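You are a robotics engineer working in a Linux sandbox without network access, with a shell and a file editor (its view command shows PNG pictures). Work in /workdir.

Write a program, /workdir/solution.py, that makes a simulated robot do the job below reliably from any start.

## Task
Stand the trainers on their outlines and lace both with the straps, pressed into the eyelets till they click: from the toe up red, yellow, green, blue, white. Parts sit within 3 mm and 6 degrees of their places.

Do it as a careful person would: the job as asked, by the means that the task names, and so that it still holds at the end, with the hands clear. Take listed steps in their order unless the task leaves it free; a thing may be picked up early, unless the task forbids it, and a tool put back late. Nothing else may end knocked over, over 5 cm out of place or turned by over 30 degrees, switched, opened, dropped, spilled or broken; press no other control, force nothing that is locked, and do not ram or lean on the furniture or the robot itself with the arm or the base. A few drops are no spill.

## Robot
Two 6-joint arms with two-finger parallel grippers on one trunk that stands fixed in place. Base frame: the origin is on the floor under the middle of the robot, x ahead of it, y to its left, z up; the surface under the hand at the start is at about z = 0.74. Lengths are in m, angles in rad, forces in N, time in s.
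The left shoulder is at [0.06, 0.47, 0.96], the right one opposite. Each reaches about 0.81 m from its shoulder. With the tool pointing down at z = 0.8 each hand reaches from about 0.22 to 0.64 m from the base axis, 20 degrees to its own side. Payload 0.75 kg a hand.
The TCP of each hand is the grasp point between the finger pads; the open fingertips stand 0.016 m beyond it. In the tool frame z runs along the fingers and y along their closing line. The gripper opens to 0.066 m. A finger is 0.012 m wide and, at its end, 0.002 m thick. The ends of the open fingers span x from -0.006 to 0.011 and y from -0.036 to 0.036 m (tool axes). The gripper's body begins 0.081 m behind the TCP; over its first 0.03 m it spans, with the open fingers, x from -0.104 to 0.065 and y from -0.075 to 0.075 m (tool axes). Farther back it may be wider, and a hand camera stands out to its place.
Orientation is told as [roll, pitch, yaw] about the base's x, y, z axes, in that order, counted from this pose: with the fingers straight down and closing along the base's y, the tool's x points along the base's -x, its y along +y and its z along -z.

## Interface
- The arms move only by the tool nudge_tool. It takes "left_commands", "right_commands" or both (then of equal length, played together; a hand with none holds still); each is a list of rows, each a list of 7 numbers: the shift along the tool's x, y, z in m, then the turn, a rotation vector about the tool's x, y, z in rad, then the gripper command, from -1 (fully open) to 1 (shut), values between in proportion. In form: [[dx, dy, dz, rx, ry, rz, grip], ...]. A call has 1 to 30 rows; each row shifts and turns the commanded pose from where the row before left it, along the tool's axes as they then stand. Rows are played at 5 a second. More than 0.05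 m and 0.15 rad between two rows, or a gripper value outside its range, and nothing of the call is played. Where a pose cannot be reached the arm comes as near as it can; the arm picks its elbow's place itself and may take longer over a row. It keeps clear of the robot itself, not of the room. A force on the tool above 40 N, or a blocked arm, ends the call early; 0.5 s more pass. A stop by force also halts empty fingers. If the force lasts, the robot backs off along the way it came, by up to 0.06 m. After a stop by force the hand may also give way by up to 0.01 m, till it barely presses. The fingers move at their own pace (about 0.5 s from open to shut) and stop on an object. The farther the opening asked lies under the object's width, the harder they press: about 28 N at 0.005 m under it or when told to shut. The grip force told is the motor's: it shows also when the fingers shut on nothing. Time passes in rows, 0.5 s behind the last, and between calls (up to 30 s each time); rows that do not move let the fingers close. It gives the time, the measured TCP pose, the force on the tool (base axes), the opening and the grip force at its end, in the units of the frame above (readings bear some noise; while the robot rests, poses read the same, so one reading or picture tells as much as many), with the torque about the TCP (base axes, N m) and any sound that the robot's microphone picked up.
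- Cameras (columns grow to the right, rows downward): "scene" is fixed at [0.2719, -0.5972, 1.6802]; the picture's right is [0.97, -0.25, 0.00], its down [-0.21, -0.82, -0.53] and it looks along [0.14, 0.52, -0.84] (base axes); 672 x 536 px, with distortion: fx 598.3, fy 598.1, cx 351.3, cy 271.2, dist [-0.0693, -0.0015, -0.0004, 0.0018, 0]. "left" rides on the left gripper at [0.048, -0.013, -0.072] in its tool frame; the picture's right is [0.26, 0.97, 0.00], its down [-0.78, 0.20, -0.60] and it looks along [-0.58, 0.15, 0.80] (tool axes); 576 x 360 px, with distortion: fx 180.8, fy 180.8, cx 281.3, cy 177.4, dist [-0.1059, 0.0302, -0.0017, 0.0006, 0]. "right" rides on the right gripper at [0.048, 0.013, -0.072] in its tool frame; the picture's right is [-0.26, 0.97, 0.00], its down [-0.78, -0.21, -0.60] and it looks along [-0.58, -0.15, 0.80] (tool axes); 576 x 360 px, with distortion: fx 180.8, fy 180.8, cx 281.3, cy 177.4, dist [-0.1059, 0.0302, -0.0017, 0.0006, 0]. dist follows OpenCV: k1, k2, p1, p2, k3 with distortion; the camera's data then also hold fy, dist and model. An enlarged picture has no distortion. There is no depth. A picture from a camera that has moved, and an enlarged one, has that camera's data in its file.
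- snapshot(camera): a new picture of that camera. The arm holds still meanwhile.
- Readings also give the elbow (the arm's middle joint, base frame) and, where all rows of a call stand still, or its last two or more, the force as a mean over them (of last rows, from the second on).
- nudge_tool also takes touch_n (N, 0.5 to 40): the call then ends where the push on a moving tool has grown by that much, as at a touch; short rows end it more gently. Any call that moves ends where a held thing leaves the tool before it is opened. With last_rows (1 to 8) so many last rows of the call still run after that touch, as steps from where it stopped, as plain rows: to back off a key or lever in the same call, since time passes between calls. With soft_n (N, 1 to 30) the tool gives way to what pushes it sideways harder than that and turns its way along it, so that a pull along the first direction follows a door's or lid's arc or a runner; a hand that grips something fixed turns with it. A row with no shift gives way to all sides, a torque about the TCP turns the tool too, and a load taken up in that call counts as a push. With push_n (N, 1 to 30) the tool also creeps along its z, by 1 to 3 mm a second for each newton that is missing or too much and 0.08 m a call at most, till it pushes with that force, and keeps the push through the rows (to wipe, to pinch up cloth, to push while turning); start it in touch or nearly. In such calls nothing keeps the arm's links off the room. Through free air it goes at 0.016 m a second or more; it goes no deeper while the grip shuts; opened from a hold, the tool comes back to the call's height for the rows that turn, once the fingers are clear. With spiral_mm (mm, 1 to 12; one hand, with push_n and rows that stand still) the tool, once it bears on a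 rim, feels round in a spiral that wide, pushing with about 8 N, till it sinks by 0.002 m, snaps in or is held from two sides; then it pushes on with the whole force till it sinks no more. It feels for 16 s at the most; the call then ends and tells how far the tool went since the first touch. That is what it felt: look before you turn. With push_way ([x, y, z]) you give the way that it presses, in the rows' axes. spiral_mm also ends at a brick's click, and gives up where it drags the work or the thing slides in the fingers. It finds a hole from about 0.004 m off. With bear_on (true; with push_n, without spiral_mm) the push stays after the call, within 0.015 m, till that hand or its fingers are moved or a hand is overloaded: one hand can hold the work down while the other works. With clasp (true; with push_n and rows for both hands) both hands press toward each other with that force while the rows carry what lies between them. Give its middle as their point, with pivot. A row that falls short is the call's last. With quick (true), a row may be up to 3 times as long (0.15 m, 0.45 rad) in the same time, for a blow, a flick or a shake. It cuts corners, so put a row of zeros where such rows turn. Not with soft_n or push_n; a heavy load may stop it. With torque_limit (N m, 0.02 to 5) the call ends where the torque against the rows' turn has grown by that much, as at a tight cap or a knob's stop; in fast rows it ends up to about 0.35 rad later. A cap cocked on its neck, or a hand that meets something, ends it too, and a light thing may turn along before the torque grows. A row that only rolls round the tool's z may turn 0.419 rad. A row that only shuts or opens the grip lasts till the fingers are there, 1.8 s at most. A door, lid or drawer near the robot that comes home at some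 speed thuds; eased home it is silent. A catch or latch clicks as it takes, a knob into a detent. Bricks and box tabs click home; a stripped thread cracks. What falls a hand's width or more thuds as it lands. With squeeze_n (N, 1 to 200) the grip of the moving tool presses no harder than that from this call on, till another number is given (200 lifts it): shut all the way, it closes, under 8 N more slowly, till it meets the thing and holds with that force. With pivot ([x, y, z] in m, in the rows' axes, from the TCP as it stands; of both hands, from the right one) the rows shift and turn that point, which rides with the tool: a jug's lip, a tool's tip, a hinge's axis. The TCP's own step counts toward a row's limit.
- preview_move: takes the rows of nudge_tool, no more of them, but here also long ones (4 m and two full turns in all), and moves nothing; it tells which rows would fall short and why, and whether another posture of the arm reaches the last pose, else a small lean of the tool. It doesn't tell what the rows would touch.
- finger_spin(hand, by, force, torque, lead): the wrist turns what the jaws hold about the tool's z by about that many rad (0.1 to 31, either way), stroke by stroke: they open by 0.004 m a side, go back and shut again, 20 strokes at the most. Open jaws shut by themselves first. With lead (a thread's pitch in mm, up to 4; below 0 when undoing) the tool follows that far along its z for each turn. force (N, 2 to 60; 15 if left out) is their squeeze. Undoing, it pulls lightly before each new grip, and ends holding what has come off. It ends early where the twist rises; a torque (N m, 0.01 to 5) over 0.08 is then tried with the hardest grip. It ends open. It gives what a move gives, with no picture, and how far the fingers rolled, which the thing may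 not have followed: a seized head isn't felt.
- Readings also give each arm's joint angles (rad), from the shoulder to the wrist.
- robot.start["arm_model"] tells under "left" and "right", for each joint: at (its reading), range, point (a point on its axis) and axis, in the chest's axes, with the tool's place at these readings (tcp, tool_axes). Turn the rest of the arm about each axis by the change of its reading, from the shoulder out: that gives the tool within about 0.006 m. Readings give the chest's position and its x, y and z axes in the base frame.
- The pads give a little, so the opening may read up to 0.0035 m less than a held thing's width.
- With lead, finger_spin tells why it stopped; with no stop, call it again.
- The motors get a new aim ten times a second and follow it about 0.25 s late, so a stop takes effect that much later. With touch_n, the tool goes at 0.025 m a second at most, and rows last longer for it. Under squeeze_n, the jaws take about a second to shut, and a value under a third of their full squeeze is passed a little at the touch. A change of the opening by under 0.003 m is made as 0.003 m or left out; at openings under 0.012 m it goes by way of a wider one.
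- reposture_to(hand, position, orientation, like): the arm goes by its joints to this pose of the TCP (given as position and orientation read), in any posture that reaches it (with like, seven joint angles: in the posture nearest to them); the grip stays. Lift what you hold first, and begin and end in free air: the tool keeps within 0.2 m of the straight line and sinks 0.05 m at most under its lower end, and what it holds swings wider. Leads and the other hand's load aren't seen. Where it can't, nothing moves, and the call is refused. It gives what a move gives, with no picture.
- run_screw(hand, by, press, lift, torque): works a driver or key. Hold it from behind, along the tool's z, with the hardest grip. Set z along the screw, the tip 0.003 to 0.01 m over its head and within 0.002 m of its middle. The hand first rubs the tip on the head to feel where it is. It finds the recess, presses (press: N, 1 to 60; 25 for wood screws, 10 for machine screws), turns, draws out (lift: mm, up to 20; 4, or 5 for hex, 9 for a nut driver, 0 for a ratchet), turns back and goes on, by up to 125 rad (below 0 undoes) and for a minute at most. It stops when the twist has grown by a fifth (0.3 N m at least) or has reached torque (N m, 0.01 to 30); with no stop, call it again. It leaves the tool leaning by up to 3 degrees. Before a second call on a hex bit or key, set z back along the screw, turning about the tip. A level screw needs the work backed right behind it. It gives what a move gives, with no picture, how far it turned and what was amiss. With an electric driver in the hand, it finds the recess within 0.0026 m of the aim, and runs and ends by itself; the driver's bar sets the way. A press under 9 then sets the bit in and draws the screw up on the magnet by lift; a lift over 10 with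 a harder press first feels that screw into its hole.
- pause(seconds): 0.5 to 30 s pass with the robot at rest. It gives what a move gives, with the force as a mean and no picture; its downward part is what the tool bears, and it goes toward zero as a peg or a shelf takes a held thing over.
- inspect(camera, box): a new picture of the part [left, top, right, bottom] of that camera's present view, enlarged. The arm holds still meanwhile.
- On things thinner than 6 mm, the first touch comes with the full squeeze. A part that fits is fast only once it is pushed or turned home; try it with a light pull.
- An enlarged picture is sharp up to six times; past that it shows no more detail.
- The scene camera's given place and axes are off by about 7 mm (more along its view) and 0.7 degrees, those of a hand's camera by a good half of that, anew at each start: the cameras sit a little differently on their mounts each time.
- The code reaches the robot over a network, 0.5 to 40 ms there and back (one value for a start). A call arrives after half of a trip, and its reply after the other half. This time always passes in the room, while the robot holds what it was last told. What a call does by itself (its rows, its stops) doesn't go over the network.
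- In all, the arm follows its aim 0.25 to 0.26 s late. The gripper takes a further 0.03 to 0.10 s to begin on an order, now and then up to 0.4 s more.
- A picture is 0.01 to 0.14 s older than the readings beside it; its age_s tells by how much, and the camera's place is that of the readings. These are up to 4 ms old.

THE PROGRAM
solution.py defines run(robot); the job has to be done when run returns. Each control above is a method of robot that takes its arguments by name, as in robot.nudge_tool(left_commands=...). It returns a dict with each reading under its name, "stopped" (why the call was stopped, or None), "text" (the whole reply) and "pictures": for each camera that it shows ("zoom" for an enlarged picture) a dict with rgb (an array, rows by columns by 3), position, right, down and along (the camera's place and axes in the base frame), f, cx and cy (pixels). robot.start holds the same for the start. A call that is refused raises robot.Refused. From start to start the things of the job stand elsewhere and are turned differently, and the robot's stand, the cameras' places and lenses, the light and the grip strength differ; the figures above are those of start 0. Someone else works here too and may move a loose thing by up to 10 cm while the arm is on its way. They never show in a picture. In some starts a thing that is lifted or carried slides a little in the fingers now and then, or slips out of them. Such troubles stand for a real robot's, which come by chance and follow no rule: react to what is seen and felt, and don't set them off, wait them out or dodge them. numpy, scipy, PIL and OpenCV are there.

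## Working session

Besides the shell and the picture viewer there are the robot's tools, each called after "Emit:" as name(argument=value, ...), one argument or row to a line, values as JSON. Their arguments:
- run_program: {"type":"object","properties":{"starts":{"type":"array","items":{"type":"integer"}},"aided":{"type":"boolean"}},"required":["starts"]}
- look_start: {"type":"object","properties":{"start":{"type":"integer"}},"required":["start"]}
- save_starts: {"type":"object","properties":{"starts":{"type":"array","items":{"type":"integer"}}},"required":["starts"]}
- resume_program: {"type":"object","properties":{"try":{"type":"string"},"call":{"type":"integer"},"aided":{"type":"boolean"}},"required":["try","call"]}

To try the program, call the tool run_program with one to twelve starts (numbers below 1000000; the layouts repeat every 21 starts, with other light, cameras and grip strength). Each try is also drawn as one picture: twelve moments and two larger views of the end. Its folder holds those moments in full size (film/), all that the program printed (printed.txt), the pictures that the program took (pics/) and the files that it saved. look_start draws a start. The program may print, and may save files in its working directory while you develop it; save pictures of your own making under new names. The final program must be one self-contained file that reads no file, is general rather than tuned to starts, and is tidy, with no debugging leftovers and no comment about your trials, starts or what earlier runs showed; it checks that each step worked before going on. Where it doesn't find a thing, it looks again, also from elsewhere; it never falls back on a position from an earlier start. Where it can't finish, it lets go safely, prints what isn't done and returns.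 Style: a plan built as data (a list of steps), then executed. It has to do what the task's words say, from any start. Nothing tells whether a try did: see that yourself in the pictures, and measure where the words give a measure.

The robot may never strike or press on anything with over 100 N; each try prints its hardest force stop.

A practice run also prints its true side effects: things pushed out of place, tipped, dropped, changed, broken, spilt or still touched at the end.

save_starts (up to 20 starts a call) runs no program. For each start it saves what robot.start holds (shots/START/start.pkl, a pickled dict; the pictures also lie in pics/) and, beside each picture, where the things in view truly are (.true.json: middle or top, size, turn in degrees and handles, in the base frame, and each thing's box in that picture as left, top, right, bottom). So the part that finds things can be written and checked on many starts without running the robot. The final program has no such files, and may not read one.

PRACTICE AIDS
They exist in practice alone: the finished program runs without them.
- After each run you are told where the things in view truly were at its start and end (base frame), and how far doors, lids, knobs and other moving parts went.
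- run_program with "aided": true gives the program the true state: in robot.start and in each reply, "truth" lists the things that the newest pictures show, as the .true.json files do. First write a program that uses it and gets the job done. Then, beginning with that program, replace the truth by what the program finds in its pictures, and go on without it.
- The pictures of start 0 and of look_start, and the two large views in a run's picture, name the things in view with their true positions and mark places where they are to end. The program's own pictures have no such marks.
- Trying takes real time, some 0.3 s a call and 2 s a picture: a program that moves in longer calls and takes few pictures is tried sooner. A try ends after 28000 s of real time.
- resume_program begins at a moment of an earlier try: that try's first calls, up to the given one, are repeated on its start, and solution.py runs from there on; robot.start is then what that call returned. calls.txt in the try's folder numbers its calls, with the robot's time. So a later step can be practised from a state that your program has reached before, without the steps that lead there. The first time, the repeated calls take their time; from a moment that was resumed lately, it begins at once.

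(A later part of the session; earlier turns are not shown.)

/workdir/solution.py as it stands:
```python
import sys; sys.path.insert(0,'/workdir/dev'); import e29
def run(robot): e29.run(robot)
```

```bash
cd /workdir; ls; cp tmp/solution_v3.py solution.py; wc -l solution.py; ls runs | tail -20
```

```text
dev
pics
runs
shots
solution.py
src
start0
tmp
2178 solution.py
096_start27
096_start28
096_start30
096_start31
096_start58
097_start1026
097_start1027
097_start1028
097_start1029
097_start1030
097_start1031
097_start1032
097_start1033
097_start1034
097_start1035
098_start1027
098_start1029
098_start1031
098_start1032
098_start1034
```

```bash
cd /workdir; diff -r tmp/src_v3 src; cat dev/e29.py; for s in 1031 1034 1027; do echo "== $s"; tail -n 60 runs/098_start$s/printed.txt | cut -c1-220; done
```

```text
diff -r tmp/src_v3/80_strap.py src/80_strap.py
475c475
<         for _ in range(4):
---
>         for _ in range(7):
479c479
<             if len(trainer.laced) < len(COLOURS) - 1 or np.linalg.norm(trainer.way_home()) < 1.3 * MM:
---
>             if len(trainer.laced) < len(COLOURS) - 1 or np.linalg.norm(trainer.way_home()) < MM:
481c481
<             aside = 0.5 * aside + trainer.way_home()
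---
>             aside = 0.7 * aside + trainer.way_home()
"""final centring: white only, the other straps pretended"""
from e6 import *
MM=S.MM
last={}
put=Rec.put
def put2(s,name,kw,r):
    put(s,name,kw,r)
    if name=='inspect': last['truth']=r.get('truth',[])
Rec.put=put2
def true(c,side):
    n=int(os.getcwd().split('start')[-1]); y0=(-.0977 if side=='left' else .0383)+.05*(n%21==7)
    T=[t for t in last['truth'] if t['name']==f'washed {side} trainer']; W=[t for t in last['truth'] if t['name'].startswith('white') and abs(t['centre'][1]-y0)<.01 and t['centre'][2]>.86]
    return ' '.join(f"{((np.array(t['centre'])-[x,y0+dy,z])*1e3).round(1)} y{t['yaw']} t{t['tilt']}" for L,x,dy,z in((T,.56,0,.813),(W,.59,.0022*(1 if side=='right' else -1),.870)) for t in L[:1])
wp=S.Strap.withstands_pull
def wp2(s,aside):
    r=wp(s,aside); print('CEN',s.trainer.name[0],'pull aside',(aside[:2]*1e3).round(1),'est',(-S.Trainer.way_home(s.trainer)[:2]*1e3).round(1),'seen' if s.eyelets_seen else 'blind','true',true(s.cell,s.trainer.name.split()[0])); return r
S.Strap.withstands_pull=wp2
@guarded
def run(robot):
    c,k=resume(robot); LIMIT[0]=800
    try:
        for task in S.PLAN[:7]: S.carry_out(c,*task)
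        for side in S.SIDES:
            t=c.trainer(side); s=c.straps[side,'white']
            for i in range(4):
                t.laced=list(S.COLOURS[:4]); t.arm.clicks=4+(i>0); s.lace()
                t.view(); f=s.look_at_seat(); e=-t.way_home()
                p=t.arm.look(S.carry(t.pose,t.eyelets.points),0.016); t.laced=['white']; g=t.fit(p,t.pose,S.spread(4,2)); t.laced=list(S.COLOURS)
                print('CEN',side[0],'RELEASED est',(e[:2]*1e3).round(1),f'sup{f.support:.2f} eyelets',((S.carry(g.pose,t.middle)-S.carry(t.place,t.middle))[:2]*1e3).round(1),'true',true(c,side),flush=True)
    except Stop: print('too long')
    LIMIT[0]=1e9; c.survey()
== 1031




























































== 1034




























































== 1027
```

```bash
cd /workdir; for s in 1031 1034 1027; do echo "== $s"; grep -av '^\s*$' runs/098_start$s/printed.txt | wc -l;  grep -av '^\s*$' runs/098_start$s/printed.txt | tail -n 70 | cut -c1-200; done
```

```text
== 1031
372
388s press None [ -0.5 -13.9   7.4] [-0.2 -0.8 -0. ] F[-3.4  9.5 -2. ]
389s ease 8 -> 2.7
389s measure [ -0.7 -13.5   8. ] [ 0.3 -0.6 -0.2] shoe [-28.4  -0.1   7.2] [-0.  -0.9  0.8] hold True w14.9 sup 0.73/193 [-0.1  0.2 -0.6] [-1.2  0.6  1.4]
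389s withstands_pull False w14.9
389s way_home [30.   0.3]
CEN r pull aside [0. 0.] est [-30.   -0.3] seen true [-21.   -1.3  21. ] y91.0 t3 [-18.   -1.5  19. ] y91.0 t3
390s ease 8 -> 1.3
392s measure [ 0.9 -2.5 25.5] [-5.2  0.2 -0.2] BLIND [-28.4  -0.1   7.2] [-0.  -0.9  0.8] hold True w14.9 sup 0.76/165 [-0.1 -0.7 -0.4] [-5.3  0.7  1.1]
393s measure [ 3.5 -7.1 17.6] [-2.9  0.5  0.2] BLIND [-28.4  -0.1   7.2] [-0.  -0.9  0.8] hold True w14.9 sup 0.75/175 [-0.1 -1.3 -0.3] [-7.6  1.1  1. ]
395s measure [ 0.9 -5.9 20. ] [-4.4  0.1 -0.3] BLIND [-28.4  -0.1   7.2] [-0.  -0.9  0.8] hold True w14.9 sup 0.75/172 [-0.  -1.9 -0.1] [-10.5   0.9   0.8]
396s measure [ 4.5 -8.  15.5] [-1.9  0.8  0.4] BLIND [-28.4  -0.1   7.2] [-0.  -0.9  0.8] hold True w14.9 sup 0.77/180 [-0.1 -2.4  0.2] [-11.8   1.5   0.8]
398s measure [ 3.6 -8.2 15.3] [-1.7  0.2  0.4] BLIND [-28.4  -0.1   7.2] [-0.  -0.9  0.8] hold True w14.9 sup 0.79/188 [-0.1 -2.7  0.3] [-12.4   1.6   0.9]
400s measure [ -0.  -11.    9.5] [ 1.8 -0.2 -0.2] shoe [-30.2   1.4   7.9] [-0.5 -1.   1.1] hold True w14.9 sup 0.66/166 [ 0.6 -2.8  2.7] [-8.9  1.7  1.1]
402s press None [ -0.1 -10.8   8.1] [ 1.8 -0.4 -0.3] F[14.3 -7.2  3.9]
403s ease 8 -> 5.3
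403s measure [-3.6 -7.9 14.1] [ 2.3 -0.5 -0.6] BLIND [-30.2   1.4   7.9] [-0.5 -1.   1.1] hold True w14.9 sup 0.60/143 [ 0.6 -3.   3.4] [-8.6  2.   1.6]
403s withstands_pull False w14.9
403s way_home [31.9 -2. ]
CEN r pull aside [0. 0.] est [-31.9   2. ] blind true [-24.   -2.3  26. ] y90.0 t1 [-23.   -2.5  25. ] y90.0 t1
404s ease 8 -> 5.0
406s measure [-3.3  2.1 27.5] [-1.3 -0.1 -0.2] BLIND [-30.2   1.4   7.9] [-0.5 -1.   1.1] hold True w14.9 sup 0.61/125 [ 0.6 -3.1  3.7] [-8.5  1.6  2. ]
408s measure [ 5.2 -6.7 14. ] [1.6 1.2 1. ] BLIND [-30.2   1.4   7.9] [-0.5 -1.   1.1] hold True w14.9 sup 0.61/134 [ 0.4 -3.1  3.7] [-6.2  3.   2.4]
409s measure [ 3.6 -7.1 13.8] [0.9 0.2 0.7] BLIND [-30.2   1.4   7.9] [-0.5 -1.   1.1] hold True w14.9 sup 0.62/136 [ 0.3 -3.6  3.7] [-4.3  3.4  2.8]
411s measure [-14.5  18.    7.1] [ 1.1 -0.  -1.4] BLIND [-30.2   1.4   7.9] [-0.5 -1.   1.1] hold True w14.9 sup 0.36/89 [ 0.3 -3.6  3.7] [-4.3  3.4  2.8]
413s measure [-17.   14.3   6. ] [ 5.2 -2.2  6.1] BLIND [-30.2   1.4   7.9] [-0.5 -1.   1.1] hold True w14.9 sup 0.42/103 [-1.1 -4.8  4.1] [ 0.6  1.4 10.3]
413s thread False [-17.   14.3   6. ] [ 5.2 -2.2  6.1] F[-11.8   9.5   8.4]
417s note left  stopped in row 5 (left hand): the held thing left the tool; the commanded pose is now the  F [ 1.9 -3.1 -0.2]
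417s check_hold False w0.0 nofit [-1.1 -4.8  4.1] [ 0.6  1.4 10.3]
417s put_aside False [0.513 0.07  0.889] yaw93 up[ 0.24 -0.26  0.94]
422s is_seated white False [-1.5 11.8 -0.8] [11.9 -0.1  3.2] sup 0.62/139
425s confirm True sup 0.85/131 [0.541 0.047 0.884] yaw94 up[0.14 0.01 0.99]
   grasp L-ends slant54 lean0 flip1 askew0 trouble 0.00 kerb -138.4 jams 0
431s track True sup 0.78/230 [  8.6  -4.6 -47.1] [0.6 1.7 1.8]
432s track True sup 0.79/233 [ -7.1   3.2 -26.9] [ 0.4  0.  -0.2]
433s track True sup 0.76/230 [  0.3  -1.1 -13.6] [0.  0.7 0.1]
436s pinch True w14.9
437s ease 10 -> 3.6
439s ease 30 -> 20.4
439s check_hold True w14.9 sup 0.73/211 [ 0.1 -1.2  0.2] [-1.8 -0.   0.2]
439s lift True w14.9
440s measure [ 0.7 12.8 17.7] [ 0.7 -0.5  0.2] BLIND [-30.2   1.4   7.9] [-0.5 -1.   1.1] hold True w14.9 sup 0.73/207 [ 0.  -1.3  0.2] [-1.8 -0.1  0.4]
441s measure [ 0.   4.8 12.2] [ 1.2 -0.5  0.2] BLIND [-30.2   1.4   7.9] [-0.5 -1.   1.1] hold True w14.9 sup 0.70/208 [-0.  -1.1  0.1] [-0.8 -0.1  0.5]
442s measure [-1.   1.3 12.5] [-0.1  0.3 -0.2] BLIND [-30.2   1.4   7.9] [-0.5 -1.   1.1] hold True w14.9 sup 0.68/190 [ 0.  -1.2  0.1] [-1.3 -0.1  0.5]
444s measure [ 0.7 -0.  10. ] [1.3 0.3 0.5] BLIND [-30.2   1.4   7.9] [-0.5 -1.   1.1] hold True w14.9 sup 0.69/202 [-0.  -1.   0.1] [-0.3  0.   0.8]
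445s measure [-0.2 -0.4 11.1] [0.1 0.1 0.1] BLIND [-30.2   1.4   7.9] [-0.5 -1.   1.1] hold True w14.9 sup 0.68/191 [-0. -1. -0.] [-0.2 -0.1  0.9]
446s measure [-0.4  0.2 11.5] [0.8 0.2 0.1] BLIND [-30.2   1.4   7.9] [-0.5 -1.   1.1] hold True w14.9 sup 0.68/196 [ 0.  -0.9 -0. ] [0.7 0.  0.8]
446s thread False [-0.4  0.2 11.5] [0.8 0.2 0.1] F[ 15.9 -20.5  -6.1]
451s note left  stopped in row 13 (left hand): the held thing left the tool; the commanded pose is now the F [ 1.5 -1.6  1.7]
451s check_hold False w0.0 nofit [ 0.  -0.9 -0. ] [0.7 0.  0.8]
451s put_aside False [0.359 0.095 0.92 ] yaw133 up[0.68 0.66 0.32]
473s find FAILED the right trainer was not found
Traceback (most recent call last):
  File "/workdir/dev/hooks.py", line 65, in g
    try: f(*a,**k)
         ~^^^^^^^^
  File "/workdir/dev/e29.py", line 26, in run
    t.laced=list(S.COLOURS[:4]); t.arm.clicks=4+(i>0); s.lace()
                                                       ~~~~~~^^
  File "/workdir/tmp/built.py", line 2015, in lace
    self.trainer.stand()
    ~~~~~~~~~~~~~~~~~~^^
  File "/workdir/tmp/built.py", line 1386, in stand
    self.find()
    ~~~~~~~~~^^
  File "/workdir/dev/tracer.py", line 8, in g
    try: r=f(*a,**k)
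           ~^^^^^^^^
  File "/workdir/tmp/built.py", line 1290, in find
    raise Failed(f"the {self.name} was not found")
S.Failed: the right trainer was not found
== 1034
320
396s track True sup 0.71/213 [ -1.8  -0.5 -13.6] [0.6 1.2 0.2]
398s track True sup 0.73/216 [  1.8  -4.2 -14. ] [-0.7  1.6 -0.2]
398s pinch False w25.6
400s is_seated white False [ -1.  -11.5   0.9] [-1.   1.   1.9] sup 0.94/182
402s confirm True sup 0.84/124 [0.579 0.041 0.871] yaw-88 up[-0.02 -0.02  1.  ]
   grasp L-ends slant54 lean0 flip-1 askew0 trouble 0.00 kerb -124.7 jams 0
412s track True sup 0.83/212 [  1.   -0.2 -46.5] [-1.1  0.4  0.4]
413s track True sup 0.91/201 [ -0.8  -1.2 -24.8] [1.1 0.4 0.3]
414s track True sup 0.93/149 [  0.    1.  -13.1] [0.5 0.6 0.3]
417s pinch True w14.9
418s ease 10 -> 6.0
419s ease 30 -> 25.0
419s check_hold True w15.0 sup 0.77/86 [ 0.1 -1.3 -0.4] [-0.4 -0.7 -0. ]
419s lift True w15.0
420s measure [ 0.4 11.7 27.6] [0.5 0.9 0.9] BLIND [-10.5   1.5  -3.5] [ 0.3 -0.8 -0.9] hold True w14.9 sup 0.75/84 [ 0.  -1.4 -0.3] [ 0.2 -0.6  0.3]
422s measure [-1.7  3.7 16.2] [3.9 0.3 1.4] BLIND [-10.5   1.5  -3.5] [ 0.3 -0.8 -0.9] hold True w15.0 sup 0.80/86 [ 0.1 -0.7 -0.5] [ 4.  -0.7  1.5]
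423s measure [-1.8  0.4 11.6] [4.8 0.7 2. ] BLIND [-10.5   1.5  -3.5] [ 0.3 -0.8 -0.9] hold True w15.0 sup 0.85/88 [ 0.1  0.2 -0.6] [ 8.7 -0.5  3.7]
424s measure [ 1.2 -0.1 10.4] [4.8 2.  2.6] BLIND [-10.5   1.5  -3.5] [ 0.3 -0.8 -0.9] hold True w15.1 sup 0.80/77 [-0.2  0.9 -0.9] [13.4  1.1  6.3]
426s note left  stopped in row 2 (left hand): the held thing left the tool; the commanded pose is now the  F [-2.4  2.6  0.6]
426s measure None
426s thread False [ 0.9  0.8 10.7] [-0.2 -0.7 -0.1] F[-2.4  2.6  0.6]
437s is_seated white False [ 5.9 -1.8  5.4] [-4.3  0.7  2. ] sup 0.20/44
439s confirm True sup 0.82/121 [0.573 0.036 0.878] yaw91 up[ 0.06 -0.03  1.  ]
   grasp L-ends slant54 lean0 flip1 askew0 trouble 0.00 kerb -132.1 jams 0
446s track True sup 0.80/234 [  0.8  -1.7 -46.1] [-0.5  1.4  0.8]
447s track True sup 0.74/215 [ -3.3   0.6 -25. ] [-0.   0.2 -0. ]
448s track True sup 0.72/212 [ -1.4  -0.2 -13.1] [ 0.   1.2 -0.2]
451s pinch True w15.0
452s ease 10 -> 6.1
453s ease 30 -> 22.0
453s check_hold True w14.9 sup 0.73/229 [-0.   2.3 -0.7] [-0.9  0.1 -0.2]
453s lift True w14.9
454s measure [ 2.  13.7 23.2] [-0.8 -0.1  0. ] BLIND [-10.5   1.5  -3.5] [ 0.3 -0.8 -0.9] hold True w14.9 sup 0.69/184 [ 0.   2.2 -0.7] [-1.8  0.2 -0.5]
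456s measure [ 2.2  5.  14.9] [ 0.9 -0.6  0.6] BLIND [-10.5   1.5  -3.5] [ 0.3 -0.8 -0.9] hold True w14.9 sup 0.66/186 [ 0.2  2.5 -0.8] [-1.   0.  -0.3]
457s measure [ -0.8 -14.5   6.4] [ 2.2  0.3 -0.4] shoe [-24.7   2.8   3.2] [ 0.9 -1.  -0.7] hold True w14.9 sup 0.68/195 [ 0.3  2.7 -0.8] [ 0.8 -0.4 -0.4]
459s measure [ 2.1 -1.3 10.9] [ 1.5 -0.1  0.8] BLIND [-24.7   2.8   3.2] [ 0.9 -1.  -0.7] hold True w14.9 sup 0.72/206 [ 0.2  3.  -0.8] [ 2.3 -0.4  0. ]
460s measure [-0.  -1.2 12.1] [ 0.8  0.  -0. ] BLIND [-24.7   2.8   3.2] [ 0.9 -1.  -0.7] hold True w14.9 sup 0.69/193 [ 0.1  3.4 -0.8] [ 3.1 -0.5  0.1]
462s measure [ -1.  -13.8   6.6] [ 0.2  0.1 -0.8] shoe [-37.6   0.6   7.3] [ 0.7 -1.2 -0.6] hold True w14.9 sup 0.69/201 [ 0.1  3.7 -0.8] [ 3.6 -0.3 -0.4]
464s measure [ 4.  -2.9  4.3] [5.1 0.6 1.5] BLIND [-37.6   0.6   7.3] [ 0.7 -1.2 -0.6] hold True w14.9 sup 0.61/189 [ 0.   4.5 -0.7] [ 9.4 -0.1  0.5]
466s press None [ 3.3 -1.8  5. ] [5.1 0.6 1.6] F[ 7.5 -8.3 -3.6]
467s ease 8 -> 2.3
467s measure [4.5 0.1 7.3] [5.7 0.4 1.5] BLIND [-37.6   0.6   7.3] [ 0.7 -1.2 -0.6] hold True w14.9 sup 0.66/204 [-0.   4.5 -0.7] [ 9.2 -0.   0.5]
467s withstands_pull False w14.9
467s way_home [39.6  0.5]
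CEN r pull aside [0. 0.] est [-39.6  -0.5] blind true [-51.    3.7  24. ] y90.0 t10 [-41.    2.5  18. ] y91.0 t10
468s ease 8 -> 5.2
470s measure [ 0.3  9.4 15.9] [10.1  0.1 -4.8] BLIND [-37.6   0.6   7.3] [ 0.7 -1.2 -0.6] hold True w14.9 sup 0.59/167 [-0.1  7.5 -0.2] [19.4  0.2 -4.3]
470s thread False [ 0.3  9.4 15.9] [10.1  0.1 -4.8] F[ 14.9 -20.6  -9.4]
477s note left  stopped in row 25 (left hand): the force on the tool passed its limit at 44 N (the reading F [-4.4  5.3 -4.1]
479s note left  stopped in row 6 (left hand): the force on the tool passed its limit at 49 N (the readings F [-4.4  4.4  7. ]
480s note left  stopped in row 5 (left hand): the force on the tool passed its limit at 49 N (the readings F [-4.1  3.2  3.2]
480s put_aside FAILED a move was stopped: stopped in row 5 (left hand): the force on the tool passed its limit at 49 N (the readings are from after the stop); the commanded pose is now the measured on
Traceback (most recent call last):
  File "/workdir/dev/hooks.py", line 65, in g
    try: f(*a,**k)
         ~^^^^^^^^
  File "/workdir/dev/e29.py", line 26, in run
    t.laced=list(S.COLOURS[:4]); t.arm.clicks=4+(i>0); s.lace()
                                                       ~~~~~~^^
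  File "/workdir/tmp/built.py", line 2012, in lace
    known = self.put_aside()
  File "/workdir/dev/tracer.py", line 8, in g
    try: r=f(*a,**k)
           ~^^^^^^^^
  File "/workdir/tmp/built.py", line 1882, in put_aside
    arm.travel(shift(Z * 0.02) @ strap @ self.held)
    ~~~~~~~~~~^^^^^^^^^^^^^^^^^^^^^^^^^^^^^^^^^^^^^
  File "/workdir/tmp/built.py", line 814, in travel
    raise Failed("a move was stopped: " + stopped)
S.Failed: a move was stopped: stopped in row 5 (left hand): the force on the tool passed its limit at 49 N (the readings are from after the stop); the commanded pose is now the measured one
== 1027
442
478s pinch True w14.8
480s press None [ 0.9  3.6 -1.2] [4.3 0.6 0.2] F[ 7.6 -7.7  0. ]
482s ease 8 -> 0.9
482s measure [0.4 1.4 0.2] [-0.6  0.5  0.5] shoe [-2.2  1.9 -1.2] [-0.2  0.1  0.2] hold True w14.8 sup 0.67/185 [ 0.5 -0.2  2. ] [-5.3  0.3 -0.2]
483s ease -2 -> 0.8
483s measure [ 0.5  1.1 -0.1] [-1.5  0.2  0.2] shoe [-1.9  1.1 -1.7] [-0.2  0.3  0.3] hold True w15.0 sup 0.66/186 [ 0.5 -0.3  2. ] [-5.5  0.1  0. ]
483s withstands_pull True w15.0
483s way_home [ 1.4 -1.4]
CEN r pull aside [0. 0.] est [-1.4  1.4] seen true [-2.   0.7  0. ] y90.0 t0 [-2.   0.5  0. ] y91.0 t0
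483s way_home [ 1.4 -1.4]
483s way_home [ 1.4 -1.4]
485s ease 8 -> 10.0
485s measure [ -0.2 -10.1   9.6] [-1.2  0.5  0.3] shoe [-11.7   0.5  -1.6] [0.  0.2 0.2] hold True w14.8 sup 0.68/189 [ 0.6 -0.3  2.1] [-5.3  0.2 -0.1]
485s withstands_pull False w14.8
485s way_home [11.4 -0.3]
CEN r pull aside [ 1.4 -1.4] est [-11.4   0.3] seen true [ 0.  -1.3 10. ] y90.0 t0 [ 0.  -0.5 10. ] y91.0 t0
487s ease 8 -> 2.2
488s measure [ 7.8  3.7 30.2] [-3.6 -0.2  7.3] BLIND [-11.7   0.5  -1.6] [0.  0.2 0.2] hold True w15.0 sup 0.57/113 [-0.2 -1.4  2.4] [-8.5 -0.   6. ]
490s note left  stopped in row 5 (left hand): the held thing left the tool; the commanded pose is now the  F [-10.7  10.8  -1.4]
490s measure None
490s thread False [ 1.4  2.3 18.9] [ 0.  -0.1  0.3] F[-10.7  10.8  -1.4]
495s is_seated white False [ -0.  -11.3  -0.9] [-1.5  0.   0.4] sup 0.95/195
497s confirm True sup 0.82/120 [0.593 0.051 0.87 ] yaw-88 up[-0.02 -0.02  1.  ]
   grasp L-ends slant54 lean0 flip1 askew0 trouble 0.00 kerb -124.3 jams 0
504s track True sup 0.62/185 [ 11.9  -1.5 -52.8] [ -1.3 -15.5   0.4]
506s track True sup 0.68/197 [ -3.2   1.5 -20.5] [ 0.5 12.   0.7]
507s track False sup 0.49/148 [  4.5  -3.4 -13.8] [0.3 0.4 0.9]
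507s pinch False w26.0
509s is_seated white False [ -0.1 -11.2  -0.9] [-1.5 -0.   0.5] sup 0.94/192
511s confirm True sup 0.86/127 [0.593 0.051 0.87 ] yaw92 up[-0.01 -0.02  1.  ]
   grasp L-ends slant54 lean0 flip-1 askew0 trouble 0.00 kerb -123.8 jams 0
521s track True sup 0.83/208 [ -1.   -0.7 -48.7] [-0.8 -0.9  1.2]
522s track True sup 0.83/216 [ -6.8  -4.4 -20.6] [-0.  -0.7  0.9]
523s track True sup 0.92/194 [ -5.1   1.1 -13.8] [ 0.5 -0.1  0.9]
524s track True sup 0.94/149 [-3.   0.6 -8. ] [1.  0.1 0.4]
526s pinch True w15.0
528s ease 10 -> 3.5
529s ease 30 -> 22.9
529s check_hold True w15.0 sup 0.97/95 [-0.1 -1.5  0.6] [-0.8  0.5 -0.4]
529s lift True w15.0
530s measure [ 2.8 11.9 24.8] [-0.4 -0.1  0.5] BLIND [-11.7   0.5  -1.6] [0.  0.2 0.2] hold True w15.0 sup 0.96/98 [-0.1 -1.9  0.3] [-1.2  0.2 -0.1]
532s measure [ 0.2  4.6 13.7] [ 2.9 -0.1  0.7] BLIND [-11.7   0.5  -1.6] [0.  0.2 0.2] hold True w15.0 sup 0.97/95 [-0.1 -1.4  0.1] [1.4 0.2 0.5]
533s measure [-2.   1.6 10.2] [ 3.   0.3 -0. ] BLIND [-11.7   0.5  -1.6] [0.  0.2 0.2] hold True w15.0 sup 0.99/86 [-0.1 -0.7  0.2] [4.4 0.6 0.6]
534s measure [-1.7  1.6 10.1] [ 2.9  0.7 -0. ] BLIND [-11.7   0.5  -1.6] [0.  0.2 0.2] hold True w15.0 sup 1.00/85 [-0.1 -0.1  0.4] [7.  1.  0.6]
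535s measure [-1.  -0.3 11.4] [1.7 0.7 0.2] BLIND [-11.7   0.5  -1.6] [0.  0.2 0.2] hold True w15.0 sup 0.99/81 [-0.1  0.4  0.5] [8.8 1.4 0.6]
536s measure [-0.7  0.  11.5] [1.3 0.9 0.1] BLIND [-11.7   0.5  -1.6] [0.  0.2 0.2] hold True w15.0 sup 1.00/79 [-0.1  0.8  0.6] [10.2  1.9  0.7]
536s thread False [-0.7  0.  11.5] [1.3 0.9 0.1] F[ 5.  -3.6  3.2]
542s note left  stopped in row 17 (left hand): the held thing left the tool; the commanded pose is now the F [-6.7  5.6 -2.6]
542s check_hold False w0.0 nofit [-0.1  0.8  0.6] [10.2  1.9  0.7]
542s put_aside False [0.338 0.119 0.92 ] yaw119 up[0.87 0.48 0.14]
566s find FAILED the right trainer was not found
Traceback (most recent call last):
  File "/workdir/dev/hooks.py", line 65, in g
    try: f(*a,**k)
         ~^^^^^^^^
  File "/workdir/dev/e29.py", line 26, in run
    t.laced=list(S.COLOURS[:4]); t.arm.clicks=4+(i>0); s.lace()
                                                       ~~~~~~^^
  File "/workdir/tmp/built.py", line 2015, in lace
    self.trainer.stand()
    ~~~~~~~~~~~~~~~~~~^^
  File "/workdir/tmp/built.py", line 1386, in stand
    self.find()
    ~~~~~~~~~^^
  File "/workdir/dev/tracer.py", line 8, in g
    try: r=f(*a,**k)
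           ~^^^^^^^^
  File "/workdir/tmp/built.py", line 1290, in find
    raise Failed(f"the {self.name} was not found")
S.Failed: the right trainer was not found
```

```bash
cd /workdir; cat src/80_strap.py
```

```text
# ------------------------------------------------------------------ straps

class Strap:
    """One strap on its way from the table into its trainer's eyelets."""

    def __init__(self, trainer, colour):
        self.trainer, self.colour, self.arm, self.cell = trainer, colour, trainer.arm, trainer.cell
        self.name = f"{colour} strap of the {trainer.name}"
        self.solid, self.row = STRAPS[colour], COLOURS.index(colour)
        self.pose = self.held = self.kerbs = self.lever_way = None
        self.across = OUTLINES_APART / 2
        self.jams, self.clicks_before, self.tried, self.laid = 0, 0, [], []
        self.disturbed = self.eyelets_seen = self.eyelets_missing = False

    @property
    def seat(self):
        """The strap's pose once it has clicked in."""
        return self.trainer.pose @ self.trainer.seats[self.colour]

    # Finding it

    def is_fair_game(self, strap):
        """Whether a place is within this arm's share of the table; only what fell can be on the board."""
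        x, y, z = between(self.trainer.place, strap)[:3] * [1, self.arm.side, 1]
        on_board = abs(x) < 0.17 and y < 0.06
        return y > -(self.across if z < 0.035 else 0.06) and x < 0.24 and (self.disturbed or not on_board)

    def is_over_trainer(self):
        return self.pose is not None and (abs(between(self.trainer.place, self.pose)[:3] - 0.13 * Z)
                                          < [0.17, 0.07, 0.095]).all()

    def is_at_seat(self, strap, within=6 * MM):
        return gap(self.seat, strap) < within and min(
            angle(self.seat, end) for end in (strap, strap @ HALF_TURN)) < 14 * DEG

    def is_in_eyelets(self, strap):
        """Whether its pins are in the eyelets, where a loose strap leans toward the toe."""
        off = between(self.seat, strap if strap[:3, 0] @ self.seat[:3, 0] > 0 else strap @ HALF_TURN)
        return np.linalg.norm(off[:3]) < 8 * MM and abs(off[3]) < 45 * DEG and np.hypot(*off[4:]) < 14 * DEG

    def trainer_under(self, strap):
        """The trainer's pose if the strap, at this pose, is fast in it."""
        return shift(strap[:3, 3] - carry(self.seat, SEAT_SLIP)) @ self.trainer.pose

    def look_at_seat(self):
        """Fit the strap in its eyelets; if it stands there, that also tells where the trainer is."""
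        picture = self.arm.look(carry(self.seat, self.solid.points), 0.018).plain
        moved = slide(picture, self.solid, self.colour, self.seat, 0.007)
        moved = picture.pose[:3, :2] @ moved / picture.pixels_per_metre(self.seat[:3, 3])
        fit = fit_threaded(picture, self.colour, [self.seat, shift(moved) @ self.seat, self.seat @ LEANING])
        if fit.support > 0.6 and self.is_at_seat(fit.pose, 9 * MM):
            self.trainer.pose = self.trainer_under(fit.pose)
        return fit

    def is_seated(self, fit=None):
        fit = fit or self.look_at_seat()
        return fit.support > 0.25 and self.is_at_seat(fit.pose)

    def scene_hints(self, afresh):
        """Where the scene camera suggests such a strap, the likeliest first."""
        scene, hints = self.cell.survey(afresh), []
        near = carry(self.trainer.place_in_scene, [-0.05, self.arm.side * 0.17, TABLE - BOARD])
        for score, guesses in spot_straps(scene, self.colour, near, 0.45, FALLEN if self.disturbed else RESTS):
            strap = inverse(self.trainer.to_scene) @ guesses[0]
            if self.is_fair_game(strap) and len(hints) < 10:
                score += fit_resting(scene, self.colour, guesses[:3]).support
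                score += 0.2 * self.cell.ground.surrounds(guesses[0][:3, 3])
                outward = self.arm.side * between(self.trainer.place, strap)[1]
                hints.append((score + 3 * min(outward, 0.04), strap[:3, 3]))
        return [place for _, place in sorted(hints, key=lambda hint: -hint[0])]

    def places_to_look(self):
        """Where it last was, where the scene camera suggests, and then all round; with the ways it may rest there."""
        on_trainer, rests = (self.seat[:3, 3], TUMBLED), ASTRAY if self.disturbed else RESTS
        if self.is_over_trainer():
            yield on_trainer
        if self.pose is None:
            yield from ((place, rests) for place in self.scene_hints(False)[:1])
        else:
            yield np.r_[self.pose[:2, 3], TABLE], rests
        yield from ((place, rests) for place in self.scene_hints(True)[:3])
        if self.disturbed:
            yield on_trainer
        for x, y in ((0.12, 0.18), (0.08, 0.35), (-0.07, 0.33), (-0.07, 0.17), (-0.24, 0.33),
                     (-0.24, 0.15), (-0.25, -0.03), (-0.1, 0), (0.1, 0)):
            yield carry(self.trainer.place, [x, self.arm.side * y, TABLE - BOARD]), rests

    def sightings(self, picture, place, radius, rests):
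        """Fits of what may be the strap near a place, the likeliest first."""
        def fit(guesses):
            if self.jams and gap(guesses[0], self.pose) < 0.03:
                guesses = guesses + [turned(self.pose, -X * roll * DEG) for roll in (0, 12, 25)]
            return fit_resting(picture, self.colour, guesses, self.disturbed)

        if self.disturbed:
            spots = spot_straps(picture, self.colour, place, radius, rests, 0)[:8]
            return sorted((fit(guesses) for _, guesses in spots), key=lambda fit: -fit.support)[:4]
        return (fit(guesses) for _, guesses in spot_straps(picture, self.colour, place, radius, rests)[:4])

    def confirm(self, strap):
        """Take a closer look at what may be the strap; True if it is."""
        picture = self.arm.look(strap[:3, 3], 0.05)
        fit = fit_resting(picture, self.colour, [strap], self.disturbed)
        if fit.support < 0.6 or fit.count < 60 or not has_ends(picture, self.colour, fit.pose):
            return False
        self.pose, self.kerbs = fit.pose, Kerbs(picture, fit.pose[:3, 3])
        self.look_round()
        return True

    def scan(self, place, radius, probes):
        """Learn from the hand's camera what stands round a place; the probes are points that are mostly bare."""
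        to_scene = self.trainer.to_scene
        picture = self.arm.look(place, radius)
        picture.pose = to_scene @ picture.pose
        self.cell.ground.carve(picture, carry(to_scene, probes))

    def look_round(self):
        """See what stands round a strap on the table or a rack, where the scene camera cannot."""
        place, points = self.pose[:3, 3], carry(self.trainer.to_scene @ self.pose, self.solid.points)
        if place[2] < RACK + 0.02 and self.cell.ground.height(points).max() > 0.06:
            self.scan(place, 0.14, place + (0.6 if self.is_on_table() else 1.6) * SURROUNDINGS)

    def hover_over(self, place):
        away = place - self.arm.shoulder
        return self.arm.view(place, 10 * DEG, np.arctan2(away[1], away[0]), 0.2, lead=10 * DEG)

    def seek_near(self, place, rests):
        """Look down on a place; True if the strap is there or thereabouts."""
        if not self.hover_over(place):
            return False
        for radius in (0.05, 0.14):
            for fit in self.sightings(self.arm.look(place, radius), place, radius + 0.04, rests):
                if fit.support > 0.4 and self.is_fair_game(fit.pose) and self.confirm(fit.pose):
                    return True
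        return False

    def find(self):
        """Find the strap, on this arm's half of the table if it is there."""
        if self.is_over_trainer() and self.trainer.view():
            fit = self.look_at_seat()
            if self.is_seated(fit):
                self.pose = self.seat
                return
            if fit.support > 0.5 and self.is_in_eyelets(fit.pose):
                self.pose = fit.pose
                return
        for across in (self.across, 0.18):
            self.across = across
            if any(self.seek_near(*spot) for spot in self.places_to_look()):
                return
        raise Failed(f"the {self.name} was not found")

    def track(self):
        """Measure the resting strap again from close by; False if it is no longer there."""
        picture = self.arm.look(carry(self.pose, self.solid.points), 0.012)
        block = carry(self.pose, BLOCK)
        moved = picture.project(block) + slide(picture, self.solid, self.colour, self.pose, 0.009)
        guess = shift(picture.on_level([moved], block[2])[0] - block) @ self.pose
        if self.is_in_eyelets(self.pose):
            fit = fit_threaded(picture, self.colour, [guess])
        else:
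            fit = fit_resting(picture, self.colour, [guess], self.disturbed)
        if fit.support < 0.5:
            return False
        self.pose = fit.pose
        return True

    # Taking it

    def trouble(self, tip):
        """How badly the hand would sit at a pose: near the arm's limits, or deep in what may stand there."""
        if tip[2, 2] > -np.cos(57 * DEG):
            return np.inf
        strain = self.arm.strain(tip) + self.arm.strain(tip @ shift(-Z * 0.045))
        if strain == np.inf:
            return strain
        points = carry(self.trainer.to_scene @ tip, REACHING)
        room = points[:, 2] - TABLE - self.cell.ground.height(points)
        return 0.15 * strain + 10 * np.maximum(0.008 - room, 0).sum()

    def lacing_strain(self, held):
        return sum(self.arm.strain(shift(Z * height) @ self.seat @ held) for height in (0, 0.03))

    def lacing_grasps(self):
        """The grasps that can set this strap into its eyelets, each with its cost."""
        costs = {grasp: grasp.cost + 0.3 * self.lacing_strain(grasp.held) for grasp in GRASPS[self.colour]
                 if grasp.laces}
        return {grasp: cost for grasp, cost in costs.items() if cost < np.inf}

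    def cheapest_free(self, options):
        """Of options (cost, tips, ...), the cheapest at whose tips the arm keeps clear of the robot itself."""
        def is_free(tip):
            if len(blocked) > 40 or any(gap(tip, other) < 0.02 and angle(tip, other) < 0.25 for other in blocked):
                return False
            if self.arm.is_free(tip @ shift(-Z * 0.045), shift(-Z * 0.003) @ tip):
                return True
            blocked.append(tip)
            return False

        blocked = []
        for option in sorted((option for option in options if option[0] < np.inf), key=lambda option: option[0]):
            if all(map(is_free, option[1])):
                return option
        raise Failed(f"the {self.name} is out of reach")

    def rolls(self, strap, held):
        """Poses of the tip that roll a jammed strap a little farther over, as far as the hand can go."""
        most = min(16 * DEG, 55 * DEG + np.arcsin(strap[2, 1]))
        tips = (turned(strap, -X * roll) @ held for roll in np.linspace(0, most, 9)[1:])
        return list(takewhile(lambda tip: self.trouble(tip) < np.inf, tips))

    def lever_cost(self, strap, grasp):
        """How ill a fork or poke suits: it should roll the strap over the rack, always the same way, within reach."""
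        if grasp in POKES:
            return -4.45 if strap[2, 1] < -0.2 else np.inf
        cost = -0.1 * len(self.rolls(strap, grasp.tip))
        if self.lever_way is not None:
            return cost - 2 - 2 * (self.lever_way @ strap[:3, 1] > 0)
        ahead = carry(strap, lattice([-0.03, 0.008, 0], [0.03, 0.03, 0], 0.004))
        return (cost - 2 - 3 * (self.kerbs.inside(ahead) > 0).mean()
                + min(self.trouble(turned(strap, -X * 40 * DEG) @ grasp.tip), 1))

    def choose_grasp(self):
        """The best grasp; the strap's pose is turned end for end if that suits it."""
        def option(strap, grasp, cost):
            tip = strap @ grasp.tip
            cost += self.trouble(tip)
            if cost < np.inf:
                if self.kerbs and strap[2, 3] < TABLE + 0.011:
                    intrusion = self.kerbs.intrusion(carry(tip, FINGER_ENDS[grasp.width]))
                    cost += np.interp(intrusion / MM, [-2.5, 1.5, 14], [0, 0.8, 25])
                cost += (0.5 + 0.2 * cost) * sum(gap(tip, other) < 0.01 and angle(tip, other) < 25 * DEG
                                                 for other in self.tried)
                if grasp in FORKS + POKES:
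                    cost += self.lever_cost(strap, grasp) - 0.5 * (self.jams - 1)
            return cost, [tip], strap, grasp

        costs = self.lacing_grasps()
        if not self.is_at_seat(self.pose):
            narrowest = 0.012 if self.is_in_eyelets(self.pose) else 0
            toll = 2.5 * self.is_over_trainer()
            costs |= {grasp: grasp.cost + toll * (grasp.width < 5 * MM) for grasp in GRASPS[self.colour]
                      if not grasp.laces and grasp.width > narrowest}
        if self.jams and self.is_on_rack() and self.pose[2, 2] > 0.72:
            costs |= {grasp: grasp.cost for grasp in FORKS + POKES}
        ends = [self.seat] if self.is_at_seat(self.pose) else [self.pose, self.pose @ HALF_TURN]
        _, _, self.pose, grasp = self.cheapest_free(option(strap, *entry) for strap in ends for entry in costs.items())
        return grasp

    def close_in(self, grasp, opening):
        """Bring the fingers to the strap, looking as they go; False if that did not work."""
        arm = self.arm
        arm.set_opening(opening)
        for back, go in ((0.045, arm.travel), (0.024, arm.move), (0.013, arm.move), (0.009, arm.move)):
            if attempt(go, self.pose @ grasp.tip @ shift(-Z * back)) or not self.track():
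                return False
            off = between(self.pose @ grasp.tip @ shift(-Z * back), arm.tip)
            miss, blocked = np.hypot(*off[:2]), off[2] < -0.015
            if blocked:
                return False
            if back < 0.02 and miss < 1.6 * MM:
                break
        if miss > 4 * MM:
            return False
        target = shift(-Z * MM) @ self.pose @ grasp.tip @ shift(Z * 0.5 * MM)
        arm.follow(arm.line(target, 0.004), rest=1, learn=False)
        return True

    def pinch(self, grasp):
        """Shut the fingers on the strap; False if that did not work."""
        arm = self.arm
        if not self.close_in(grasp, grasp.width + PLAY):
            return False
        arm.work_fingers(0)
        self.held = grasp.held
        return arm.holds() and grasp.width - 3 * MM < arm.opening < max(grasp.width + 1.5 * MM, 8.5 * MM)

    def check_hold(self, doubt=spread([0.5, 1, 1], [4, 1.5, 1.5]), also=()):
        """See how the strap sits in the fingers; the picture, or None if it has gone."""
        arm = self.arm
        self.pose = arm.tip @ inverse(self.held)
        if not arm.holds():
            return None
        picture = arm.look(np.vstack([carry(self.pose, self.solid.points), *also]), 0.008).plain
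        fit = fit_held(picture, self.colour, self.pose, doubt)
        if fit.support > 0.4:
            self.pose = fit.pose
            self.held = inverse(self.pose) @ arm.tip
        picture.hide(self.solid, self.pose)
        return picture

    def is_on_table(self):
        return self.pose[2, 3] < RACK - 0.006

    def is_on_rack(self):
        return -0.006 < self.pose[2, 3] - RACK < 0.012

    def lift(self):
        """Pull gently upward for as long as the strap comes along; False if it is jammed or has gone."""
        arm = self.arm
        if self.is_over_trainer():
            arm.ease(0.01 * unit(self.pose[:3, 2] * [1, 1, 0] + 0.5 * Z), 0.004)
        for _ in range(5):
            rise = arm.ease(Z * min(0.03 + 0.003 * self.jams, 0.045), 0.008)
            if rise < 0.004 or not arm.holds():
                break
            if rise > 0.02:
                return self.check_hold(spread([1, 2, 2], [8, 3, 3])) is not None
        self.jams += self.is_on_rack()
        return False

    def lever(self):
        """Roll the hand, with the block between the fingers, and push it sideways."""
        arm, self.lever_way = self.arm, self.pose[:3, 1]
        tips = self.rolls(self.pose, inverse(self.pose) @ arm.tip) or [arm.tip]
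        arm.follow([arm.joints_for(tip) for tip in tips], rest=1, learn=False)
        arm.shove(unit(self.pose[:3, :3] @ [0, 1, -0.15]))

    def poke(self, grasp):
        """Push a strap that already leans farther over, with the shut fingers."""
        arm = self.arm
        if self.close_in(grasp, 0):
            arm.shove(unit(self.pose[:3, 1] + arm.tip[:3, 2]))
            arm.ease(-0.02 * arm.tip[:3, 2], 0.008)

    def drag(self, grasp):
        """Draw a strap that is hard to get at over the table, toward open ground."""
        def clutter(way):
            passed = [carry(self.trainer.to_scene @ shift(way * part) @ self.pose, self.solid.points)
                      for part in (0.3, 0.6, 1)]
            return (self.cell.ground.height(np.vstack(passed)).mean()
                    + 0.002 * self.trouble(shift(way) @ self.pose @ grasp.tip))

        start = self.arm.tip
        self.arm.ease(min(0.035 * circle(16), key=clutter), 0.006)
        self.pose = shift((self.arm.tip - start)[:3, 3] * [1, 1, 0]) @ self.pose

    def take(self):
        """Pinch the strap and, unless it stands in its eyelets, lift it; False if that did not work."""
        grasp = self.choose_grasp()
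        tip, jams = self.pose @ grasp.tip, self.jams
        if grasp in POKES:
            self.poke(grasp)
        pinched = grasp not in POKES and self.pinch(grasp)
        if len(self.tried) > 2 and self.is_on_table() and self.arm.grip == 1:
            self.drag(grasp)
        if pinched:
            self.disturbed = True
            if grasp in FORKS and self.jams > 1:
                self.lever()
            if self.is_at_seat(self.pose) or self.lift():
                return True
        if self.jams == jams:
            self.tried.append(tip)
        return False

    def ways_to_lay(self, place, yaw):
        """Poses in which the held strap can be left, each with a toll: on its side, or about to keel over."""
        turns = [(toll, flat(*place, yaw) @ pose(rot(X * roll * DEG)) @ end)
                 for roll, toll in ((90, 0), (55, 0.3), (125, 0.3), (30, 0.4)) for end in (np.eye(4), HALF_TURN)]
        anyhow = frame(-Z, heading(yaw), place) @ inverse(self.held)
        for toll, strap in turns + [(2.0, anyhow)]:
            lowest = min(carry(strap, self.solid.points)[:, 2].min(), (strap @ self.held)[2, 3])
            yield toll, shift(Z * (TABLE - lowest)) @ strap

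    def bare_places(self):
        """Places near the board where the table has been seen bare, each with a toll."""
        for x, y in lattice([-0.28, 0.03], [-0.02, 0.24], 0.036):
            place = carry(self.trainer.place, [x, self.arm.side * y, 0]) * [1, 1, 0]
            around = carry(self.trainer.to_scene, place + np.vstack([circle(12) * r for r in (0.015, 0.03, 0.045)]))
            clutter = 30 * self.cell.ground.height(around).mean()
            used = sum(np.linalg.norm(place - other) < 0.05 for other in self.laid)
            if clutter < 0.5:
                yield place, clutter + 0.1 * np.hypot(x + 0.1, y - 0.13) + 0.2 * used

    def places_aside(self):
        """Ways to leave the held strap on bare table, where it can be taken for lacing even if it rolls a little."""
        grasps = self.lacing_grasps()
        for (place, place_toll), yaw in product(self.bare_places(), np.arange(0, 360, 20) * DEG):
            lying = flat(*place, yaw) @ LYING
            cost, again = min(((cost + self.trouble(end @ grasp.tip), end @ grasp.tip)
                               for grasp, cost in grasps.items() for end in (lying, lying @ HALF_TURN)),
                              key=lambda entry: entry[0])
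            for toll, strap in self.ways_to_lay(place, yaw) if cost < np.inf else ():
                tips = [shift(-0.015 * unit(place)) @ again, strap @ self.held]
                yield cost + place_toll + toll + self.trouble(tips[1]), tips, strap

    def put_aside(self):
        """Leave the held strap where it can be taken for lacing; whether its pose is still known."""
        arm = self.arm
        middle = carry(self.trainer.place, [-0.16, arm.side * 0.12, TABLE - BOARD])
        if len(list(self.bare_places())) < 25 and self.hover_over(middle):
            self.scan(middle, 0.17, middle + 1.6 * SURROUNDINGS)
        _, _, strap = self.cheapest_free(self.places_aside())
        arm.travel(shift(Z * 0.02) @ strap @ self.held)
        self.laid.append(strap[:3, 3] * [1, 1, 0])
        self.jams, self.tried, self.kerbs, self.lever_way = 0, [], None, None
        if self.check_hold() is None:
            return False
        arm.follow(arm.line(shift(-Z * MM) @ strap @ self.held, 0.005), rest=1, learn=False)
        self.pose = arm.tip @ inverse(self.held)
        self.pose[2, 3] = strap[2, 3]
        arm.release()
        return abs(strap[2, 1]) > 0.98 and abs(strap[2, 0]) < 0.03

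    # Lacing it

    def is_fit_to_lace(self):
        """Whether the strap is held squarely, by its block's ends, with the eyelets to come in view."""
        slant = np.arctan2(-self.held[1, 2], -self.held[2, 2])
        return (38 * DEG < slant < 69 * DEG and abs(self.held[0, 1]) > np.cos(10 * DEG) and self.held[1, 3] < 2 * MM
                and self.arm.opening > 0.012 and self.lacing_strain(self.held) < np.inf)

    def measure(self):
        """See the held strap and the eyelets together; its shift and turn from its seat, or None."""
        trainer = self.trainer
        picture = self.check_hold(also=carry(trainer.pose, trainer.eyelets.pairs[self.row:self.row + 3]))
        if picture is None:
            return None
        for guess in [trainer.pose] + [self.trainer_under(self.pose)] * (self.clicks > 0):
            fit = trainer.fit(picture, guess, spread(4, 0.7))
            self.eyelets_seen = fit.support > 0.55 and fit.count > 20 and between(trainer.place, fit.pose)[2] < 8 * MM
            if self.eyelets_seen:
                trainer.pose, self.eyelets_missing = fit.pose, False
                break
        return between(self.seat, self.pose)

    def lead_to(self, before, above, go=None, **options):
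        """Move the held strap to a place before and above its seat, in millimetres, and measure."""
        (go or self.arm.move)(self.seat @ shift(MM * np.array([0, before, above])) @ self.held, **options)
        return self.measure()

    def line_up(self):
        """Bring the pins to just over the eyelets; False if the strap has gone or sits badly."""
        for before, above in ((4, 17), (0, 12), (0, 11), (0, 10.5), (0, 10)):
            off = self.lead_to(before, above, stride=0.004)
            if off is None or not self.is_fit_to_lace():
                return False
            if self.eyelets_seen and np.hypot(*off[:2]) < 1.3 * MM and abs(off[5]) < 1.5 * DEG:
                break
        return not self.eyelets_missing

    @property
    def clicks(self):
        """1 once this strap has clicked in, -1 if another one has popped out instead."""
        return self.arm.clicks - self.clicks_before

    def press(self, force):
        """Push the threaded strap down, firmly and in one go, and a little toward the heel as the eyelets slope."""
        arm = self.arm
        arm.play([arm.aim + arm.leads_for(force * (0.2 * self.trainer.pose[:3, 0] - Z), arm.joints)] * 2)
        arm.rest()

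    def withstands_pull(self, aside):
        """Try the strap with a light pull, up and aside, and ease off again if it stays in."""
        start, clicks = self.arm.tip, self.clicks
        self.arm.ease(Z * 0.008 + aside, 0.004)
        off = self.measure()
        if off is not None and self.eyelets_seen:
            fast = off[2] < (3 if self.clicks > 0 else 0.7) * MM
        else:
            fast = self.clicks > 0
        if fast:
            self.arm.ease(-Z * (max((self.arm.tip - start)[2, 3], 0) + MM), 0.004)
            if self.measure() is not None and not self.eyelets_seen and self.clicks >= clicks:
                self.trainer.pose = self.trainer_under(self.pose)
        return fast and self.clicks >= clicks

    def secure(self):
        """Try the pressed strap and let go; False, with the strap drawn out, if it is not fast.

        The last strap also serves to draw the trainer into the middle of its outline.
        """
        trainer, aside = self.trainer, np.zeros(3)
        for _ in range(7):
            if not self.withstands_pull(aside):
                self.arm.ease(Z * 0.008, 0.004)
                return False
            if len(trainer.laced) < len(COLOURS) - 1 or np.linalg.norm(trainer.way_home()) < MM:
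                break
            aside = 0.7 * aside + trainer.way_home()
        self.arm.release()
        return True

    def thread(self):
        """Lower the pins into the eyelets and press the strap home; False if that did not work.

        A strap that already stands in them counts as fast unless it is seen or heard to come out.
        """
        self.clicks_before = self.arm.clicks
        if self.is_at_seat(self.pose):
            self.press(24)
            self.clicks_before = self.arm.clicks - 1
            if self.secure():
                return True
        self.eyelets_missing, self.clicks_before = True, self.arm.clicks
        if self.lead_to(12, 26, self.arm.travel) is None:
            return False
        for force in (20, 22, 24, 24, 28):
            if not self.line_up() or self.clicks < 0:
                return False
            if self.eyelets_seen:
                self.clicks_before = self.arm.clicks
            off = self.lead_to(0, -1.5, stride=0.003, learn=False)
            if off is None:
                return False
            threaded = np.hypot(*off[:2]) < 2.6 * MM and off[2] < 4 * MM and abs(off[3]) < 8 * DEG
            self.press(force if threaded else 0)
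            if self.secure():
                return True
        return False

    def lace(self):
        """Take the strap, set it into its eyelets and press it home; it is laid aside if another one pops out."""
        known = False
        for _ in range(14):
            if not known:
                self.find()
            taken = self.take()
            if taken and self.is_fit_to_lace() and self.thread():
                self.trainer.laced.append(self.colour)
                return
            known = False
            if taken and self.arm.holds():
                known = self.put_aside()
                if self.eyelets_missing:
                    self.eyelets_missing = known = False
                    self.trainer.stand()
            if self.arm.grip == 1:
                self.arm.release()
            if self.cell.has_popped():
                return
        raise Failed(f"the {self.name} is not laced")
```

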